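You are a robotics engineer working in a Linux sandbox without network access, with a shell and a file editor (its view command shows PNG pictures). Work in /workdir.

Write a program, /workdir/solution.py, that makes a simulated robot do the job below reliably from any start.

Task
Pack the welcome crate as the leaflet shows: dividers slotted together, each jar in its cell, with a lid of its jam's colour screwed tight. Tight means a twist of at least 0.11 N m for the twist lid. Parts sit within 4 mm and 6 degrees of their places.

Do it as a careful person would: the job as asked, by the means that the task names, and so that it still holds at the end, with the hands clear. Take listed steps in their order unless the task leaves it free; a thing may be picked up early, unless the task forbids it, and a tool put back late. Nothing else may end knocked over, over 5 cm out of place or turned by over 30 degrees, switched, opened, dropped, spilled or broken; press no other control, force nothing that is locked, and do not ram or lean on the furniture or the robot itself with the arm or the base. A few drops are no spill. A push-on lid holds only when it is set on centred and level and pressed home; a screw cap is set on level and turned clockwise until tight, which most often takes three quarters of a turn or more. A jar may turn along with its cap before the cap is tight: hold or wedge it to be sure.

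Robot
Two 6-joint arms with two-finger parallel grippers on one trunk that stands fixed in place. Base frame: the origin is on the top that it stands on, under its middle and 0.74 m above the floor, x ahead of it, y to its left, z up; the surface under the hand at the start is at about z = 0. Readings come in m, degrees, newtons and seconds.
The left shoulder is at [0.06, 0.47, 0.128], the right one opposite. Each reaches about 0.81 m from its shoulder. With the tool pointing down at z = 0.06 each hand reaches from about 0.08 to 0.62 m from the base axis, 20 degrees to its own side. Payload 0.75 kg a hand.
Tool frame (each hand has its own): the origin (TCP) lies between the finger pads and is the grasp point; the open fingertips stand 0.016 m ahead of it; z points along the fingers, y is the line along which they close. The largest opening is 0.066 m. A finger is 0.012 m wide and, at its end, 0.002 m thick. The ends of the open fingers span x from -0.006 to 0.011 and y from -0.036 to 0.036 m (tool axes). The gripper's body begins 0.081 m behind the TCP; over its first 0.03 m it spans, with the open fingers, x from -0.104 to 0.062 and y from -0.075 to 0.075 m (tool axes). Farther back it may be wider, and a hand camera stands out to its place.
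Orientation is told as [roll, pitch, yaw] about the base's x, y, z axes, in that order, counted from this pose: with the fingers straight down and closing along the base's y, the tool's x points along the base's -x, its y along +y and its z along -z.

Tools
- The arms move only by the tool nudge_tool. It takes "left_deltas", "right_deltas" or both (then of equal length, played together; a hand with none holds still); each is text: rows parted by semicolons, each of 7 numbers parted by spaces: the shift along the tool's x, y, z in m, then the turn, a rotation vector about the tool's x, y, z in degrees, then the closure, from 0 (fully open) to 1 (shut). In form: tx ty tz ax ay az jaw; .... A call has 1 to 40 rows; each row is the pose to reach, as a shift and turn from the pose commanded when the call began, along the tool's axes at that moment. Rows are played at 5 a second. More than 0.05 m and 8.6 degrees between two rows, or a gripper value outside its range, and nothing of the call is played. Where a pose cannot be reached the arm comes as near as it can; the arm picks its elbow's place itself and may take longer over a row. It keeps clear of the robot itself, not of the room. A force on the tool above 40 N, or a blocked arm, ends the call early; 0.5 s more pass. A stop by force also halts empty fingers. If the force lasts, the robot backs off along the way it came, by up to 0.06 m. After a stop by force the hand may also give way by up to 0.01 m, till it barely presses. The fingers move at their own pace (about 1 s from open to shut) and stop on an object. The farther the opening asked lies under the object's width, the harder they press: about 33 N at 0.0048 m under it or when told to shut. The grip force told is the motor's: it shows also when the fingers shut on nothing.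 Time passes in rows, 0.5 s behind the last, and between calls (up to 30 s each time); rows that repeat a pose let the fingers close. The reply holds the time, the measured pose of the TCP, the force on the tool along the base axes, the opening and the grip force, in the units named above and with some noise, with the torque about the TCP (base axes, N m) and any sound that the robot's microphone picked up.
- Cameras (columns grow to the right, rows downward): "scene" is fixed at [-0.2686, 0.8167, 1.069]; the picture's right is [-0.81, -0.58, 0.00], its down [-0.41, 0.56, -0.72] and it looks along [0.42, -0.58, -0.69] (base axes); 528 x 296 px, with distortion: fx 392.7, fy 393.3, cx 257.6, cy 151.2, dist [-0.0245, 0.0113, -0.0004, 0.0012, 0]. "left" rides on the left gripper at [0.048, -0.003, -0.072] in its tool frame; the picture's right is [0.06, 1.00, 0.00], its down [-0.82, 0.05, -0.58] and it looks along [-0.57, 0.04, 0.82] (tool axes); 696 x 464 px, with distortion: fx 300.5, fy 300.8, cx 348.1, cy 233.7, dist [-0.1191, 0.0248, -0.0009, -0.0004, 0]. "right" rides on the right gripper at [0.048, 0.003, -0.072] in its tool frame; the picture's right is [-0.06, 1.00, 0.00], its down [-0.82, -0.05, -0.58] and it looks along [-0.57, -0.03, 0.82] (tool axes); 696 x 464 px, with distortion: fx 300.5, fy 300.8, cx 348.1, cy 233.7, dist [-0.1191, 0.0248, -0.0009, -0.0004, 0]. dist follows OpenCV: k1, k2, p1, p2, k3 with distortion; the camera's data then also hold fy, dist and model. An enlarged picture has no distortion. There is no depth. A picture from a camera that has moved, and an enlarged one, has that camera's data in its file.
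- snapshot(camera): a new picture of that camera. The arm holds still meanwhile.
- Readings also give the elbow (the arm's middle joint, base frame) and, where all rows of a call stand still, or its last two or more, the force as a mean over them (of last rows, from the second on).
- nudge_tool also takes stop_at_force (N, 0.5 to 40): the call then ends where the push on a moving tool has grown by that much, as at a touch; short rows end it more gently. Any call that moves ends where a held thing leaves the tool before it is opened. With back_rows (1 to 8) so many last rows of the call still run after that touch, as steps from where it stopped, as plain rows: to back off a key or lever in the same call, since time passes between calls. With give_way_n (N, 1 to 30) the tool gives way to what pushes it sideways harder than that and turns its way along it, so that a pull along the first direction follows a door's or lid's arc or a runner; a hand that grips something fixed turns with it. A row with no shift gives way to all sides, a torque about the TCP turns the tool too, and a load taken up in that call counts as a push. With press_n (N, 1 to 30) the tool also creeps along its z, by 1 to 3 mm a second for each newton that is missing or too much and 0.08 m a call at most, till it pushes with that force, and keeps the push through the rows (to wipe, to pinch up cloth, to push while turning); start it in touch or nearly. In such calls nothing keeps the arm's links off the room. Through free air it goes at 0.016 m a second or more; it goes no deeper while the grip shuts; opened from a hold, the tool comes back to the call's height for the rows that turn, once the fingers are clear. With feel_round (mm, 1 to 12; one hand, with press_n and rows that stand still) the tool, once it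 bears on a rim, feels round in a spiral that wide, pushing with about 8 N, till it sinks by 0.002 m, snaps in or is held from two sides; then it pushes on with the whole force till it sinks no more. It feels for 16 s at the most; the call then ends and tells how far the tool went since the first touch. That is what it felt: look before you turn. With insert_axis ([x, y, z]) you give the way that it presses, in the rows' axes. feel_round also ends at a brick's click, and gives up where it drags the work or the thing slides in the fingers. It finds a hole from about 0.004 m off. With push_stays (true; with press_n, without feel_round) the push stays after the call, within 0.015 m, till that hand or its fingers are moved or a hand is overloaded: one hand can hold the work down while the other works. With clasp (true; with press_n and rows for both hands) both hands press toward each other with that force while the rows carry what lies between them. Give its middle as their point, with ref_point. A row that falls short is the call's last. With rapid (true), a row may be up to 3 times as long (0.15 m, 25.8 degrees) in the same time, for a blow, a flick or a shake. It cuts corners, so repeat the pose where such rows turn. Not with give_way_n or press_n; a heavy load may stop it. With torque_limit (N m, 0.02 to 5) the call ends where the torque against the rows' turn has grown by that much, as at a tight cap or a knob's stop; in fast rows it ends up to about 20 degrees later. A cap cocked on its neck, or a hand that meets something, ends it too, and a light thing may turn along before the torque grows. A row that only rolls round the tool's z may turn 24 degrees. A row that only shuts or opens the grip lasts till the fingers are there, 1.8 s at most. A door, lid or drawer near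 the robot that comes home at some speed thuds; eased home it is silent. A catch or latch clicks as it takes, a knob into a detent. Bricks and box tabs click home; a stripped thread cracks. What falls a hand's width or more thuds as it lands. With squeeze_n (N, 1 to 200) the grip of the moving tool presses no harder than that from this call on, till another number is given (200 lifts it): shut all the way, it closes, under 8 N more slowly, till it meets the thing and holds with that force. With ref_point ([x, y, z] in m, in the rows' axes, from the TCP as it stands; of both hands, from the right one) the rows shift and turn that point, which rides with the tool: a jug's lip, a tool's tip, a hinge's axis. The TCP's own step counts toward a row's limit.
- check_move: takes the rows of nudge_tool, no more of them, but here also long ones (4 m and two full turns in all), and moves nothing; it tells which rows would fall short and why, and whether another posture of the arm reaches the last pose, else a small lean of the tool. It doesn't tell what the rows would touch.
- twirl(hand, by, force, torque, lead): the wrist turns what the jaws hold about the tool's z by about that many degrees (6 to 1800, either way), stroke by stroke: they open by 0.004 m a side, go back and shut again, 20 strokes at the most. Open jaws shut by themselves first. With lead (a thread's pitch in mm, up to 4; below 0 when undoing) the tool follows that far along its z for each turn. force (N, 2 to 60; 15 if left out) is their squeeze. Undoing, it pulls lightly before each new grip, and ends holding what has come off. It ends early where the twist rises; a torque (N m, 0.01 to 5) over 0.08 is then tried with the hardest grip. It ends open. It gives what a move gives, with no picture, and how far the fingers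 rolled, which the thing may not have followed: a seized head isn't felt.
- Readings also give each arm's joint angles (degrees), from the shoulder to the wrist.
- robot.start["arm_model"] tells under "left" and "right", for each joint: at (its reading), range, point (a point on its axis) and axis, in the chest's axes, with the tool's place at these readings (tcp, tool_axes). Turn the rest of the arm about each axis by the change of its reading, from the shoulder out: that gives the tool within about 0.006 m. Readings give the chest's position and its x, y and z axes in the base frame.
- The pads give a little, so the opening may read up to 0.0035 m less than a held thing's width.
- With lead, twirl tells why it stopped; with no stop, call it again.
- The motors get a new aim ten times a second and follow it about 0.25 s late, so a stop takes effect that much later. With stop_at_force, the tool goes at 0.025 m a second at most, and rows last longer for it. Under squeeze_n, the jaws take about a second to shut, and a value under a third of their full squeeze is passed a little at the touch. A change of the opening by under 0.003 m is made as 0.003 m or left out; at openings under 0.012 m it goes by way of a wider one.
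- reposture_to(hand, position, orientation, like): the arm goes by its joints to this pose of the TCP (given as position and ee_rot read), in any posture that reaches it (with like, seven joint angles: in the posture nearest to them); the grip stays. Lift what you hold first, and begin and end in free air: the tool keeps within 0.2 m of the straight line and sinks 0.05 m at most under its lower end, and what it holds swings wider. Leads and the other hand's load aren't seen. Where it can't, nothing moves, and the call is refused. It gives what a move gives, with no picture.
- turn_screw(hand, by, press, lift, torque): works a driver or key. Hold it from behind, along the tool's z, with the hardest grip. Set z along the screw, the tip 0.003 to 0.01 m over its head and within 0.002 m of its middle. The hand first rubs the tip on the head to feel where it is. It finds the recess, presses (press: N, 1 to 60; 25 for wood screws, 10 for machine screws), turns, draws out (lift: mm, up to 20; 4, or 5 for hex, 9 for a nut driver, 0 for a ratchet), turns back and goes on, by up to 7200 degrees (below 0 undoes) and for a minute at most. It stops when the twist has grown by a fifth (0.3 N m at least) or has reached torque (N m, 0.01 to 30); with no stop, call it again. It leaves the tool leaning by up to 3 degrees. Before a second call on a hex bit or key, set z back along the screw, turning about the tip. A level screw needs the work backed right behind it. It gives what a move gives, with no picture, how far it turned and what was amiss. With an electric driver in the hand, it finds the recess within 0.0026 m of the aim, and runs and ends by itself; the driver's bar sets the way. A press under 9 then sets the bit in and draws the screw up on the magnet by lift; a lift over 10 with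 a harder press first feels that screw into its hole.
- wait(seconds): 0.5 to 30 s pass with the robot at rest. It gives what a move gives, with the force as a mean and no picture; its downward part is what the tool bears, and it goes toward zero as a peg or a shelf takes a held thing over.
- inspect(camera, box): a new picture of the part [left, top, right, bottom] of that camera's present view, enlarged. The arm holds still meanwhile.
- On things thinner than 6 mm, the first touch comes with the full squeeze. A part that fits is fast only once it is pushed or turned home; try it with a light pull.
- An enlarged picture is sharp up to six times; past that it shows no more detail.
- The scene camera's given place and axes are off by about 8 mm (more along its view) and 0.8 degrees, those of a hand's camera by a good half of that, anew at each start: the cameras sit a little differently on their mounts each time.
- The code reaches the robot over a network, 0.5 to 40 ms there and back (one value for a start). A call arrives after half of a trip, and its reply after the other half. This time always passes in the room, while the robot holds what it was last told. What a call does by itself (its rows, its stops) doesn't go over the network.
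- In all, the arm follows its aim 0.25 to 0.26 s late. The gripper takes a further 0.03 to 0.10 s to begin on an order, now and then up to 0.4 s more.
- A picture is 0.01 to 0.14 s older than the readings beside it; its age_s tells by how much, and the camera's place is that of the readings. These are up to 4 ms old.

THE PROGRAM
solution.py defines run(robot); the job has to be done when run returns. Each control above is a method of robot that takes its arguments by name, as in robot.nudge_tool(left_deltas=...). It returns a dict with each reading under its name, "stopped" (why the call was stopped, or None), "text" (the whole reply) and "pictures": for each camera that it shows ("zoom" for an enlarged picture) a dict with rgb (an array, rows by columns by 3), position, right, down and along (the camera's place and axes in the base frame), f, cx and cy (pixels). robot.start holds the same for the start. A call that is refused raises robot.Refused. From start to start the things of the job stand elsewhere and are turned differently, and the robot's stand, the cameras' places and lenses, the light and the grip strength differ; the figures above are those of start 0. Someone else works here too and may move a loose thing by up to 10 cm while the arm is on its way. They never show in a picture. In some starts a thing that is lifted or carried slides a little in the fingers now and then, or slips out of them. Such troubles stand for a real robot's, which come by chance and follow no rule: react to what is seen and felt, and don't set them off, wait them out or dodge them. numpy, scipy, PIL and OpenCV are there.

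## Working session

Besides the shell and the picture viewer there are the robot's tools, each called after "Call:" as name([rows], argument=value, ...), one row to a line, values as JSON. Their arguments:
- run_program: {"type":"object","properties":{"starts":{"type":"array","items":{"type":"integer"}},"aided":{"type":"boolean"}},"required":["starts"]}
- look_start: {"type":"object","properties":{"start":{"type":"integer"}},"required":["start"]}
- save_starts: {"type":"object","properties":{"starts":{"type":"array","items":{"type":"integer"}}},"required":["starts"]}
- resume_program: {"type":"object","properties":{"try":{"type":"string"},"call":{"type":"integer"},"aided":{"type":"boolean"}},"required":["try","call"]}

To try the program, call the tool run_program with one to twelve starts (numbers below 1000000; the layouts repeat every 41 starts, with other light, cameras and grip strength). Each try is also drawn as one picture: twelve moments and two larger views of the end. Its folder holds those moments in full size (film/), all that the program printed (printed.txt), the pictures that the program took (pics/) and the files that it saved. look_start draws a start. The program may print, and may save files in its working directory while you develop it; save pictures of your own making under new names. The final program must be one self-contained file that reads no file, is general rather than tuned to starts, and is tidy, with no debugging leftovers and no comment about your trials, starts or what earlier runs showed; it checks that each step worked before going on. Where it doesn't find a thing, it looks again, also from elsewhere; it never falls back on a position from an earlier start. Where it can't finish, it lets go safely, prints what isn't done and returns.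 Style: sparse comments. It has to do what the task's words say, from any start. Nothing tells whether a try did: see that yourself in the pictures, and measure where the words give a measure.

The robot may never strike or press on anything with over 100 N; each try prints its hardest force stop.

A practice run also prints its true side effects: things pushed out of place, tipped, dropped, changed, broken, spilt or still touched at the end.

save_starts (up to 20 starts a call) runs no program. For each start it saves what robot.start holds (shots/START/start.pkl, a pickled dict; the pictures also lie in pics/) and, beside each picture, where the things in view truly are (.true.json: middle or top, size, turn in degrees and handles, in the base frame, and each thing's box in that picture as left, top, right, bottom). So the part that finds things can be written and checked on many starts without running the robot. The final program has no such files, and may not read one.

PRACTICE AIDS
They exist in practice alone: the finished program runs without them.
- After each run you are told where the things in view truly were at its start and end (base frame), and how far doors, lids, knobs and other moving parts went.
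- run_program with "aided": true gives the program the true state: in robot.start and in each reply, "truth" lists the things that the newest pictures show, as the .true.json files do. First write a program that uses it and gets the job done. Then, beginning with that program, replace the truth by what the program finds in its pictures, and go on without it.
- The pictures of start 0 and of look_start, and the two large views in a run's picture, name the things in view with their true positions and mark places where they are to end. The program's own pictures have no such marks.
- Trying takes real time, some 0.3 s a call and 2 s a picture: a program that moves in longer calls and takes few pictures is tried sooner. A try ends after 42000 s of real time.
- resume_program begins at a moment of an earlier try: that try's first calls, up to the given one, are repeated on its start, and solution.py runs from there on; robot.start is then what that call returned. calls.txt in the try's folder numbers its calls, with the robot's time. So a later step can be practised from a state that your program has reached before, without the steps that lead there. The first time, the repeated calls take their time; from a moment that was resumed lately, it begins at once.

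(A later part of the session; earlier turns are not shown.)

View /workdir/view/m.png

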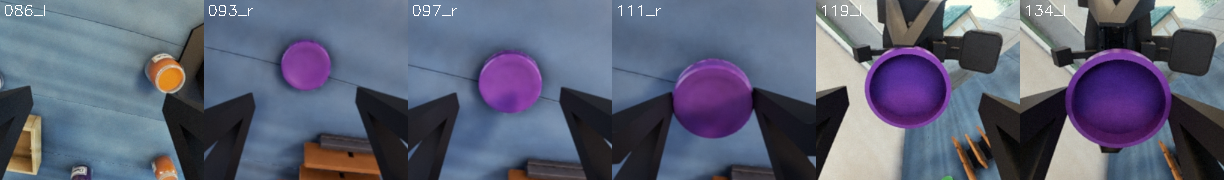

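```bash
cd /workdir && ls && ls src dev runs | head -150
```

```text
__pycache__
bak
dev
pics
runs
shots
solution.py
src
start0
view
dev:
R.pkl
a1.py
a2.py
a3.py
a4.py
a5.py
a6.py
a7.py
a8.py
base.py
build.py
c1.py
c2.py
c3.py
d1.py
d10.py
d2.py
d3.py
d4.py
d5.py
d6.py
d7.py
d8.py
d9.py
e1.py
e10.py
e11.py
e12.py
e13.py
e2.py
e3.py
e4.py
e40.py
e41.py
e5.py
e6.py
e7.py
e8.py
e9.py
ed.py
ed2.py
end052.txt
end053.txt
end054.txt
end055.txt
endcolour.py
endpics.py
endscore.py
f1.sh
finals.pkl
g1.py
g2.py
g3.py
g4.py
g5.py
g6.py
h1.py
h2.py
h3.py
h4.py
k1.py
k2.py
k3.py
k4.py
k5.py
kin.py
lib.py
lint.py
m1.py
m2.py
m3.py
m4.py
m5.py
m6.py
m7.py
m8.py
mont.py
n1.py
n2.py
n3.py
n4.py
n5.py
n6.py
n7.py
p1.py
p2.py
p3.py
r1.py
r2.py
r3.py
r4.py
r5.py
resume.py
s1.py
s2.py
s3.py
score.py
src_old
sum.py
t1.py
t2.py
t3.py
t4.py
t5.py
t6.py
trace.py
truth.py
u1.py
u2.py
u3.py
v1.py
v2.py
vis0.py
w1.py
w2.py
w3.py
w4.py
w5.py
x0.py
x1.py
y1.py
y2.py
y3.py
y4.py
y5.py
y6.py

runs:
002_start1
004_start15
005_start15
006_start1
007_start1
007_start26
008_start1
008_start5
009_start1
010_start10
010_start12
010_start17
010_start2
010_start24
010_start30
010_start36
010_start8
011_start0
011_start17
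012_start0
012_start17
```

```bash
cd /workdir && wc -l src/* && sed -n 55,200p src/30_shapes.py
```

```text
   109 src/00_head.py
   311 src/10_arm.py
   132 src/20_view.py
   243 src/30_shapes.py
   169 src/40_finding.py
   124 src/50_world.py
   127 src/55_room.py
   254 src/60_worker.py
   302 src/65_plan.py
   562 src/70_handling.py
   193 src/80_packer.py
  2526 total
    d = points - eye + 1e-12
    a, b = (low - eye) / d, (high - eye) / d
    enter, leave = np.minimum(a, b).max(-1), np.maximum(a, b).min(-1)
    return np.where(enter < leave, enter, np.inf)


def level_with(eye, points, z):
    return eye + (points - eye) * ((z - eye[2]) / (points[:, 2] - eye[2]))[:, None]


class Shape:
    """How a kind of thing looks.

    Its outline has `look` (or `filling`) inward and `ground` outward of it (mm); `edge` names the
    contrast across it. It is searched for on the plane z = `level`, in steps of `grain`, and has to
    score `least`; the share `agreement` of its outline has to lie on edges of the picture. It looks
    the same again after a turn by `period`, or any turn if that is 0.
    """
    filling, agreement = None, 0.65

    @property
    def look(self):
        return f"{self.colour} lid" if self.kind == "lid" else self.colour

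    def sharp_outline(self, eye):
        return self.outline(eye)

    def confirmed(self, view, T):
        return True


class Lid(Shape):
    kind, ground, level, size, grain, period = "lid", "table", 8 * MM, 45 * MM, 1 * MM, 0
    inward, outward, least = (2, 5, 10, 16), (3, 5, 7), 0.7
    low, high = np.array([[-20, -20, 0], [20, 20, 12]]) * MM

    def __init__(self, colour):
        self.colour = self.edge = colour
        self.edges = joined(ring(r * MM, z * MM) for r, z in ((24.55, 0.3), (24.3, 11.2), (23.4, 12)))

    def outline(self, eye):
        return silhouette(*self.edges, self.edges[0], eye)


class PackedLid(Lid):
    def __init__(self, colour):
        super().__init__(colour)
        self.edge = self.look


class Jar(Shape):
    """An open jar, known by the patch of jam inside its bright rim."""
    kind, ground, level, size, grain, period = "jar", "glass", 62 * MM, 35 * MM, 1 * MM, 0
    inward, outward, least, edge = (1.5, 4, 8), (1, 2), 0.4, "rim"
    low, high = np.array([[-22, -22, 0], [22, 22, 66]]) * MM

    def __init__(self, colour):
        self.colour = colour

    def arc(self, eye, circle, within):
        points, along = ring(*circle, 64)
        keep = norm(level_with(eye, points, within[1])[:, :2]) < within[0]
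        return points[keep], along[keep], np.cross(along, EZ)[keep]

    def outline(self, eye):
        return joined([self.arc(eye, MOUTH, JAM), self.arc(eye, JAM, MOUTH)])

    def sharp_outline(self, eye):
        """Seen steeply, the jam's far edge blurs into the glass of the neck."""
        slanting = norm(eye[:2]) > 0.6 * (eye[2] - JAR_HEIGHT)
        return self.outline(eye) if slanting else self.arc(eye, MOUTH, JAM + [1 * MM, 0])

    def confirmed(self, view, T):
        jam, rim, beyond = (apply(T, ring(r * MM, z * MM)[0]) for r, z in ((8, 59), (19.9, 66), (27, 66)))
        shown = view.shows(rim) & view.shows(beyond)
        jam, rim, beyond = (view.contrast("rim", view.pixels(p))[shown] for p in (jam, rim, beyond))
        return shown.sum() > 12 and np.median(jam - rim) > 35 and np.median(beyond - rim) > 10


class TippedJar(Shape):
    """A jar on its side with the mouth toward +x, known by its jam and the bare neck."""
    kind, ground, level, size, grain, period = "tipped jar", "table", 26 * MM, 60 * MM, 1.5 * MM, 2 * np.pi
    inward, outward, least, filling, agreement = (1.5, 4), (2.5, 5), 0.6, "not table", 0.5
    low, high = np.array([[-33, -26, 0], [33, 26, 52]]) * MM
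    upright = pose((-JAR_HEIGHT / 2, 0, JAR_RADIUS), ry(np.pi / 2))

    def __init__(self, colour):
        self.colour = self.edge = colour

    def outline(self, eye):
        eye = apply(inverse(self.upright), eye)
        body, neck = np.array([[23.8, 4.5, 47], [21.3, 55, 65.5]]) * MM
        parts = []
        for own, other in ((body, neck), (neck, body)):
            points, along, out = cylinder_outline(eye, *own)
            rays = np.array([level_with(eye, points + out * 2 * MM, z) for z in np.linspace(*other[1:], 12)])
            free = norm(rays[..., :2]).min(0) > other[0]
            keep = free & (np.abs(points[:, 2] - 51 * MM) > 4.5 * MM)
            parts.append([v[keep] @ self.upright[:3, :3].T for v in (points, along, out)])
        points, along, out = joined(parts)
        return points + self.upright[:3, 3], along, out

    def confirmed(self, view, T):
        """Seen along its axis, it cannot be told from a standing jar."""
        def look(name, radius, heights, above):
            points = apply(T @ self.upright, np.concatenate([ring(radius, z * MM)[0] for z in heights]))
            points = points[(points[:, 2] > above) & view.shows(points)]
            return view.likeness(name, view.pixels(points)).mean() if len(points) > 12 else 0

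        x, y, z = apply(inverse(T), view.eye)
        return (abs(x) < max(abs(y), z / 3) and look("glass", NECK, (62, 65), JAR_RADIUS + NECK / 2) > 0.5
                and look(self.colour, 18 * MM, (10, 20, 30, 40), 0) > 0.25)


class Crate(Shape):
    """The crate, with the places in it that have their divider, jar and lid."""
    kind, ground, level, size, grain, period = "crate", "not wood", 30 * MM, 170 * MM, 3 * MM, np.pi
    inward, outward, colour, edge = (4, 9, 18), (5, 10, 15), "wood", "wood"
    low, high = np.r_[-CRATE_HALF, 0], np.r_[CRATE_HALF, CRATE_HEIGHT]

    def __init__(self):
        self.edges = box_edges(self.low, self.high, 4 * MM)
        self.dividers, self.jars, self.lids = [], [], []

    @property
    def least(self):
        return 0.45 - 0.01 * len(self.jars + self.lids)

    def outline(self, eye):
        return silhouette(*self.edges, corners(self.low, self.high), eye)


class Divider(Shape):
    kind, colour, edge, size, period = "divider", "brown", "brown", LONG, np.pi

    def __init__(self, length):
        self.length = length
        self.low = np.array([-length / 2, -THICK / 2, 0])
        self.high = np.array([length / 2, THICK / 2, DIVIDER_HEIGHT])

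    def outline(self, eye):
        return silhouette(*box_edges(self.low, self.high, 1.2 * MM), corners(self.low, self.high), eye)


class DividerTop(Divider):
    """A divider in the crate, of which only the top face stands out."""
```

```bash
cd /workdir && cat src/40_finding.py && cat src/60_worker.py
```

```text
# ---------------------------------------------------------------- finding things

STANDING = np.array([10 * MM, 10 * MM, 6 * MM, 2 * DEG, 2 * DEG, 6 * DEG])
NEARBY = np.array([8 * MM, 8 * MM, 1 * MM, 0.2 * DEG, 0.2 * DEG, 4 * DEG])
SIGHTING_FLOOR = np.array([.25 * MM] * 3 + [.12 * DEG] * 3 + [0.4])
PIXEL_NOISE = 0.7


class Sighting:
    """A shape fitted to the edges of one picture, starting from a guess with some spread."""

    def __init__(self, view, shape, guess, spread, reach, start=None, clear=None):
        self.shape, self.arm, self.q = shape, view.arm, view.q
        self.pose = guess if start is None else start
        self.seen, self.agrees, self.doubt = 0.0, 0.0, spread
        scale = view.focal[0] / norm(guess[:3, 3] - view.eye)
        reach = max(reach * scale, 3)
        mask = view.open if clear is None else view.open & clear
        for reach in [*np.geomspace(reach, 2.5, int(np.log2(reach)) + 1), 2.5]:
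            if not self.find_edges(view, reach, mask):
                self.agrees = 0.0
                return
            for _ in range(3):
                J, miss = self.misses(view)
                weight = 1 / (1 + (miss / max(0.6, reach / 4)) ** 2) / PIXEL_NOISE ** 2
                pull = difference(self.pose, guess) / spread ** 2
                normal = J.T @ (J * weight[:, None]) + np.diag(spread ** -2.0)
                self.pose = nudged(self.pose, -np.linalg.solve(normal, J.T @ (weight * miss) + pull))
        J, miss = self.misses(view)
        self.agrees = np.sum(np.abs(miss) < max(1.0, 0.5 * MM * scale)) / self.tried
        self.doubt = np.sqrt(np.diag(np.linalg.inv(normal)))
        self.relative = inverse(view.camera) @ self.pose
        R = np.linalg.qr(np.c_[J, np.ones(len(J)), miss] * np.sqrt(weight)[:, None], "r")[:7]
        noise = np.linalg.cholesky(np.eye(7) + R[:, :7] * SIGHTING_FLOOR ** 2 @ R[:, :7].T)
        R = np.linalg.solve(noise, R)
        self.gain, self.rest = R[:, :6], R[:, 7]

    def find_edges(self, view, reach, mask):
        points, along, out = self.shape.sharp_outline(apply(inverse(self.pose), view.eye))
        if len(points) < 10:
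            return False
        at, ahead, outside = (view.pixels(apply(self.pose, points + d * 1e-4)) for d in (0, along, out))
        tangent = unit(ahead - at)
        normal = tangent[:, ::-1] * [-1, 1]
        normal *= np.sign((normal * (outside - at)).sum(1))[:, None]
        steps = np.arange(-reach - 1, reach + 1.01, 0.5)
        lines = at[:, None] + normal[:, None] * steps[:, None]
        visible = view.at(mask, lines) > 0
        profile = sum(view.contrast(self.shape.edge, lines + tangent[:, None] * d) for d in (-1.2, 0, 1.2)) / 3
        fall = (profile[:, :-4] - profile[:, 4:]) * (visible[:, :-4] & visible[:, 4:])
        steps = steps[2:-2]
        best = np.clip((fall * (1 - 0.4 * (steps / reach) ** 2)).argmax(1), 1, len(steps) - 2)
        rows = np.arange(len(at))
        a, b, c = (fall[rows, best + k] for k in (-1, 0, 1))
        offset = steps[best] + 0.25 * np.clip((c - a) / np.maximum(2 * b - a - c, 1e-6), -2, 2)
        shown = visible[rows, best] & visible[rows, best + 4] & visible[:, len(steps) // 2 + 2]
        self.tried, self.seen = shown.sum(), shown.mean()
        if self.tried < 10:
            return False
        good = shown & (b > max(4, 0.25 * np.median(b[shown])))
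        self.points, self.normal = points[good], normal[good]
        self.edges = (at + normal * offset[:, None])[good]
        return good.sum() >= 10

    def misses(self, view):
        """How far the outline lies outside the edges found, and how that follows the pose."""
        points = apply(self.pose, self.points)
        at = view.pixels(points + np.r_[[np.zeros(3)], np.eye(3) * 1e-5][:, None])
        miss = ((at - self.edges) * self.normal).sum(-1)
        slope = (miss[1:] - miss[0]).T / 1e-5
        return np.c_[slope, np.cross(points - self.pose[:3, 3], slope)], miss[0]

    def covers(self, view, point):
        eye, point = apply(inverse(self.pose), [view.eye, point])
        return np.isfinite(through_box(eye, point, self.shape.low, self.shape.high))


def match(view, shape, centre, radius, yaws):
    """The best place of a standing shape near centre, by the colours on both sides of its outline."""
    inner, outer = int(shape.size / shape.grain), int((shape.size + radius) / shape.grain)
    y, x = np.mgrid[-outer:outer + 1, -outer:outer + 1] * shape.grain
    pixels = view.pixels(np.stack([x + centre[0], y + centre[1], 0 * x + shape.level], -1))
    shown = view.at(view.open, pixels) > 0
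    maps = [np.where(shown, view.likeness(name, pixels), 0.3).astype(np.float32)
            for name in (shape.filling or shape.look, shape.ground)]
    best = 0.0, flat(*centre[:2])
    for yaw in yaws:
        eye = apply(inverse(flat(*centre[:2], yaw)), view.eye)
        points, _, out = shape.outline(eye)
        if len(points) < 10:
            continue
        on, off = (level_with(eye, p, shape.level) @ rz(yaw).T for p in (points, points + out * MM))
        score = 1
        for image, depths in zip(maps, (-np.array(shape.inward), np.array(shape.outward))):
            spots = (on + (off - on) * depths[:, None, None]).reshape(-1, 3) / shape.grain
            spots = np.clip(np.round(spots).astype(int) + inner, 0, 2 * inner)
            kernel = np.zeros((2 * inner + 1,) * 2, np.float32)
            np.add.at(kernel, (spots[:, 1], spots[:, 0]), 1 / len(spots))
            score = score * cv2.matchTemplate(image, kernel, cv2.TM_CCORR)
        _, top, _, spot = cv2.minMaxLoc(score)
        if top > best[0]:
            best = top, flat(*(centre[:2] + (np.array(spot) - outer + inner) * shape.grain), yaw)
    return best


def in_range(view, point, farthest=0.52, steepest=58 * DEG):
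    d = view.eye - point
    return (norm(d) < farthest) & (d[..., 2] > norm(d) * np.cos(steepest))


def round_patches(view, shape):
    """The middles of patches that have a round thing's colour and about its size."""
    depth = cv2.distanceTransform((view.likeness(shape.look) > 0.5) * view.open, cv2.DIST_L2, 5)
    rows, columns = np.nonzero((depth > 4) & (depth >= cv2.dilate(depth, np.ones((15, 15)))))
    found = []
    if len(rows):
        for point, radius in zip(view.on_plane(np.c_[columns, rows], shape.level), depth[rows, columns]):
            radius *= (point - view.eye) @ view.camera[:3, 2] / view.focal[0]
            if 6 * MM < radius < 36 * MM and in_range(view, point) and all(norm(point - p) > 12 * MM for p in found):
                found.append(point)
    return found


def large_patches(view, shape):
    mask = cv2.morphologyEx((view.likeness(shape.look) > 0.5) * view.open, cv2.MORPH_CLOSE, np.ones((21, 21)))
    _, _, stats, middles = cv2.connectedComponentsWithStats(mask)
    found = []
    for area, point in zip(stats[1:, 4], view.on_plane(middles, shape.level)[1:]):
        area = area * ((point - view.eye) @ view.camera[:3, 2] / view.focal[0]) ** 2
        if area > (shape.size / 5) ** 2 and in_range(view, point, 0.58, 62 * DEG):
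            found.append(point)
    return found


def on_table(view, T, radius):
    around = apply(flat(*T[:2, 3]), ring(radius, 0)[0])
    shown = view.shows(around)
    return shown.sum() > 8 and view.likeness("table", view.pixels(around))[shown].mean() > 0.3


def sight(view, shape, known=()):
    """Every thing of this shape that the picture shows on the table, besides the known sightings."""
    found = []
    for point in large_patches(view, shape) if shape.period else round_patches(view, shape):
        if any(s.covers(view, point) for s in known):
            continue
        if shape.period:
            score, T = match(view, shape, point, 0.075, np.arange(0, shape.period, 7.5 * DEG))
            if score > 0.3:
                score, T = match(view, shape, T[:2, 3], 0.02, yaw_of(T) + np.arange(-6, 7, 2) * DEG)
        else:
            score, T = match(view, shape, point, 0.012, [0])
        if score < shape.least or not on_table(view, T, shape.size * 0.9 if shape.period else 0.045):
            continue
        sighting = Sighting(view, shape, T, STANDING, 3 * shape.grain)
        sighting.score = score
        if sighting.agrees > shape.agreement and sighting.seen > 0.5 and shape.confirmed(view, sighting.pose):
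            found.append(sighting)
    found.sort(key=lambda s: -s.score * s.agrees)
    return [s for k, s in enumerate(found) if all(apart(s.pose, t.pose) > 0.04 for t in found[:k])]


def sight_all(view, shapes):
    found = []
    for shape in shapes:
        found += sight(view, shape, found)
    return found


# ---------------------------------------------------------------- moving and looking

TRAVEL_HEIGHT, OVERVIEW_HEIGHT = 0.175, 0.2
# Postures of the right arm, mirrored for the left: heading, reach, roll, lean, height.
PARK = (10, .28, 0, 0, .26)
SURVEY = ((10, .25, -110, 0, .28), (20, .33, -45, 12, .3), (45, .36, 0, 8, .3), (60, .36, 35, 0, .26),
          (45, .38, 80, 0, .3), (45, .3, 150, 0, .3))
SEARCH = list(product(range(-45, 91, 15), (.24, .36, .48), range(-150, 151, 50), (0, 18), (.25,)))


def posture(arm, heading, reach, roll, lean, height):
    place = arm.shoulder * [1, 1, 0] + rz(arm.side * heading * DEG) @ [reach, 0, height]
    return pose(place, hand_down(arm.side * (heading + roll) * DEG, lean * DEG))


def shows_gone(view, thing):
    spots = apply(thing.pose, ring(0.012, thing.shape.level, 12)[0])
    return view.shows(spots, view.clear).all() and view.likeness("table", view.pixels(spots)).min() > 0.8


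class Worker:
    """Moves one hand at a time over the table and keeps track of what its camera sees."""

    def __init__(self, robot):
        self.link = Link(robot)
        self.arms = [Arm(self.link, name) for name in ("left", "right")]
        self.world = World(self.arms)
        self.room = Room(self.world)
        self.contents, self.stock = Crate(), Rack({1: LONG, 0: SHORT, -1: SHORT})
        self.parked = set()
        self.sample_view = {arm: View(robot.start["pictures"][arm.name], arm) for arm in self.arms}

    @property
    def crate(self):
        return self.only("crate")

    def only(self, kind):
        if not self.world.of(kind):
            raise Trouble(f"the {kind} is not in sight")
        return self.world.of(kind)[0]

    def shapes(self):
        shapes = [self.contents] + [kind(jam) for kind in (Jar, Lid) for jam in JAMS]
        return shapes + [self.stock] * bool(self.stock.holds)

    def gap(self, poses, points, ignore=()):
        return self.room.gaps(np.concatenate([apply(T, points) for T in poses]), ignore).min()

    def route(self, arm, goal):
        """A way to goal: up, across clear of everything, and down."""
        start = arm.hand
        if apart(start, goal) < 0.012 and norm(difference(goal, start)[3:]) < 8 * DEG:
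            return line(start, goal)
        up, down = (arm.rising(T, TRAVEL_HEIGHT - T[2, 3]) for T in (start, goal))
        first, last = up[-1], down[-1]
        points = np.r_[hand_points(arm.width), arm.carried]

        def inner(T):
            place = arm.shoulder * [1, 1, 0] + rz(arm.heading(T[:3, 3])) @ [0.3, 0, 0.22]
            return pose(place, T[:3, :3] if arm.held_width else hand_down(yaw_and_swing(T[:3, :3])[0]))

        needed = min(0.025, self.gap([first, last], points) - 2 * MM)
        for stops in ([first, last], [first, inner(first), last], [first, inner(last), last],
                      [first, inner(first), inner(last), last]):
            across = [arm.within_reach(T) for a, b in zip(stops, stops[1:]) for T in arm.arc(a, b)]
            if min(map(arm.margin, across)) > -DEG and self.gap(across, points) > needed:
                break
        return up + across + down[-2::-1] + [goal]

    def swing(self, arm):
        """The lean that the hand has to keep for its load to stay upright."""
        return turn(yaw_and_swing(arm.hand[:3, :3])[1]) if arm.held_width else np.eye(3)

    def free_arms(self):
        return [arm for arm in self.arms if not arm.held_width]

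    def make_way_for(self, arm):
        for other in self.arms:
            if other is not arm:
                self.park(other)

    def travel(self, arm, goal):
        self.make_way_for(arm)
        self.parked.discard(arm)
        self.go(arm, goal)

    def go(self, arm, goal):
        for _ in range(3):
            if arm.adrift:
                arm.follow(arm.rising(arm.hand, 0.16 - arm.hand[2, 3]))
                arm.resync()
            if arm.follow(self.route(arm, goal)) and norm(difference(goal, arm.hand)[:3]) < 0.012:
                return
            arm.adrift = True
        raise Trouble(f"the {arm.name} arm could not get to {np.round(goal[:3, 3], 2)}")

    def park(self, arm):
        if arm not in self.parked:
            T = posture(arm, *PARK)
            self.go(arm, pose(T[:3, 3], rz(yaw_of(T @ pose(R=DOWN))) @ self.swing(arm) @ DOWN))
            arm.resync()
            self.parked.add(arm)

    def picture(self, arm):
        """A picture taken with the arm at rest."""
        for _ in range(4):
            before = arm.hand
            self.link.call("wait", seconds=0.5)
            if norm(difference(arm.hand, before) * [1, 1, 1, .2, .2, .2]) < 0.5 * MM:
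                break
        return View(self.link.call("snapshot", camera=arm.name)["pictures"][arm.name], arm)

    def survey(self):
        views = []
        for arm in self.arms:
            arm.resync()
            self.park(arm)
        for arm in self.arms:
            for entry in SURVEY:
                self.travel(arm, posture(arm, *entry))
                views.append(self.picture(arm))
            if not self.world.see_fingers(arm, views[-len(SURVEY):]):
                print(f"The {arm.name} camera shows its fingers badly.")
        self.world.adjust()
        for gate, rounds in ((0.065, 5), (0.025, 4)):
            self.world.things, self.world.slopes = [], {}
            for view in views:
                view.refresh()
                for sighting in sight_all(view, self.shapes()):
                    self.world.add(sighting, gate)
            self.world.adjust(rounds)
        self.world.drop_doubles()
        for view in views:
            view.refresh()
            self.room.take_in(view)
        self.room.find_leaflet()
        note("leaflet", self.room.leaflet_score, self.room.leaflet is not None and self.room.leaflet[:2, 3], [a.calibration[TILT] / DEG for a in self.arms])  #D

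    def search(self, missing):
        """Look where the table is least known, until nothing is missing."""
        for number in range(24):
            if not missing():
                return
            if number == 12:
                self.room.forget(np.zeros(2), np.inf, 1)
            worth = cv2.blur(self.room.worth_a_look(), (3, 3))[::3, ::3]
            wanted = worth.max(-1) > worth.max() / 1000
            spots, worth = GRID[::3, ::3][wanted] + EZ * 0.02, worth[wanted]
            options = []
            for arm, entry in product(self.free_arms(), SEARCH) if len(spots) else ():
                T = posture(arm, *entry)
                if arm.margin(T) > 3 * DEG:
                    view = self.sample_view[arm].moved_to(T)
                    shown = view.shows(spots) & in_range(view, spots, *WELL_SEEN)
                    options.append((worth[shown, quarter_seen_from(view, spots[shown])].sum(), arm, T))
            for _, arm, T in sorted(options, key=lambda option: -option[0]):
                if self.gap([T], hand_points(OPEN)) > 0.04:
                    arm.jaw = 0.0
                    self.travel(arm, T)
                    self.notice(self.picture(arm), missing())
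                    note("search", arm.name, T[:3, 3], _)  #D
                    break

    def notice(self, view, missing):
        """Take in the things that the picture shows, and forget those that are gone."""
        self.room.take_in(view)
        shapes = [shape for shape in self.shapes() if not shape.period or shape.kind in missing]
        shapes += [TippedJar(jam) for jam in JAMS if f"{jam} jar" in missing]
        for sighting in sight_all(view, shapes):
            middle = apply(sighting.pose, EZ * sighting.shape.level)
            others = self.world.of("crate") + self.world.of("jar") * isinstance(sighting.shape, TippedJar)
            if (view.shows([middle], view.clear)[0] and self.room.from_leaflet(middle * [1, 1, 0]) > -0.01
                    and all(from_thing(middle * [1, 1, 0], other) > 0 for other in others)):
                self.world.add(sighting, 0.015)
        for thing in self.world.of("jar") + self.world.of("lid"):
            if in_range(view, thing.place, *WELL_SEEN) and shows_gone(view, thing):
                self.lose(thing)
        self.world.drop_doubles()
        self.world.adjust(1)

    def lose(self, thing):
        note("LOST", thing.kind, thing.colour, thing.place)  #D
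        self.world.retire(thing)
        self.room.forget(thing.place, 0.15, 30)

    def unhidden(self, view, thing):
        """The part of the picture in which nothing known stands before the thing."""
        mask = view.clear.copy()
        jars = [t.pose for t in self.world.of("jar") if t is not thing]
        if thing.kind == "crate":
            jars += [thing.pose @ flat(*cell, 0, FLOOR) for cell in self.contents.jars]
        for T in jars if thing.shape.period else ():
            outline = apply(T, np.r_[ring(0.029, 0.04, 16)[0], ring(0.029, 0.07, 16)[0]])
            if ((outline - view.eye) @ view.camera[:3, 2]).min() > 0.02:
                view.fill(mask, outline, 0)
        return mask

    def measure(self, view, thing, guess=None):
        """Where the picture shows a known thing, or None."""
        guess = thing.pose if guess is None else guess
        clear = self.unhidden(view, thing)
        sighting = Sighting(view, thing.shape, guess, NEARBY, 9 * MM, clear=clear)
        if sighting.agrees < thing.shape.agreement:
            note("poor fit", thing.kind, sighting.agrees, sighting.seen)  #D
            others = [t for t in self.world.of(thing.kind) if t is not thing]
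            found = [s.pose for s in sight(view, thing.shape) if apart(s.pose, guess) < 0.14
                     and all(apart(s.pose, t.pose) > 0.02 for t in others)]
            if not found:
                return None
            guess = thing.like(min(found, key=lambda T: apart(T, guess)))
            sighting = Sighting(view, thing.shape, guess, NEARBY, 4 * MM, clear=clear)
            if sighting.agrees < thing.shape.agreement:
                return None
        miss = thing.miss(sighting.pose)
        note("measure", thing.kind, "%.2f %.2f" % (sighting.agrees, sighting.seen), miss[:3] * 1e3, miss[5] / DEG, "doubt", sighting.doubt[[0, 1, 5]] * [1e3, 1e3, 57])  #D
        if norm(miss[:2]) > 5 * MM or abs(miss[5]) > 2 * DEG:
            self.world.move(thing, thing.like(sighting.pose))
        thing.sightings.append(sighting)
        self.world.adjust(1)
        view.refresh()
        return thing.like(view.camera @ sighting.relative)

    def overview_poses(self, arm, thing):
        """Poses that put a whole end or side of the thing at the top of the picture, best first."""
        options = []
        for quarter in range(4):
            yaw = yaw_of(thing.pose) + quarter * np.pi / 2
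            R = rz(yaw) @ self.swing(arm) @ DOWN
            edge = thing.place - rz(yaw)[:, 0] * thing.shape.high[quarter % 2] + EZ * thing.shape.level
            spot = edge - R @ [0.042, 0, 0]
            wanted = pose(spot + R[:, 2] * (OVERVIEW_HEIGHT - spot[2]) / R[2, 2], R)
            T = arm.within_reach(wanted)
            if arm.margin(T) > 0 and self.gap([T], np.r_[hand_points(arm.width), arm.carried]) > 0.02:
                options.append((apart(T, wanted) * 25 + abs(arm.joints_for(T)[5]) / 2 - quarter % 2, T))
        return [T for _, T in sorted(options, key=lambda option: option[0])]

    def overview(self, arm, thing, choice=0):
        """Look at the whole thing from above: the picture and where it shows the thing."""
        for _ in range(2):
            before, poses = thing.pose, self.overview_poses(arm, thing)
            for T in (poses[choice:] + poses[:choice])[:3]:
                self.travel(arm, T)
                view = self.picture(arm)
                found = self.measure(view, thing)
                if found is not None:
                    break
            else:
                self.lose(thing)
                raise Trouble(f"the {thing.kind} is no longer where it was")
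            if apart(found, before) < 0.03:
                break
        return view, found
```

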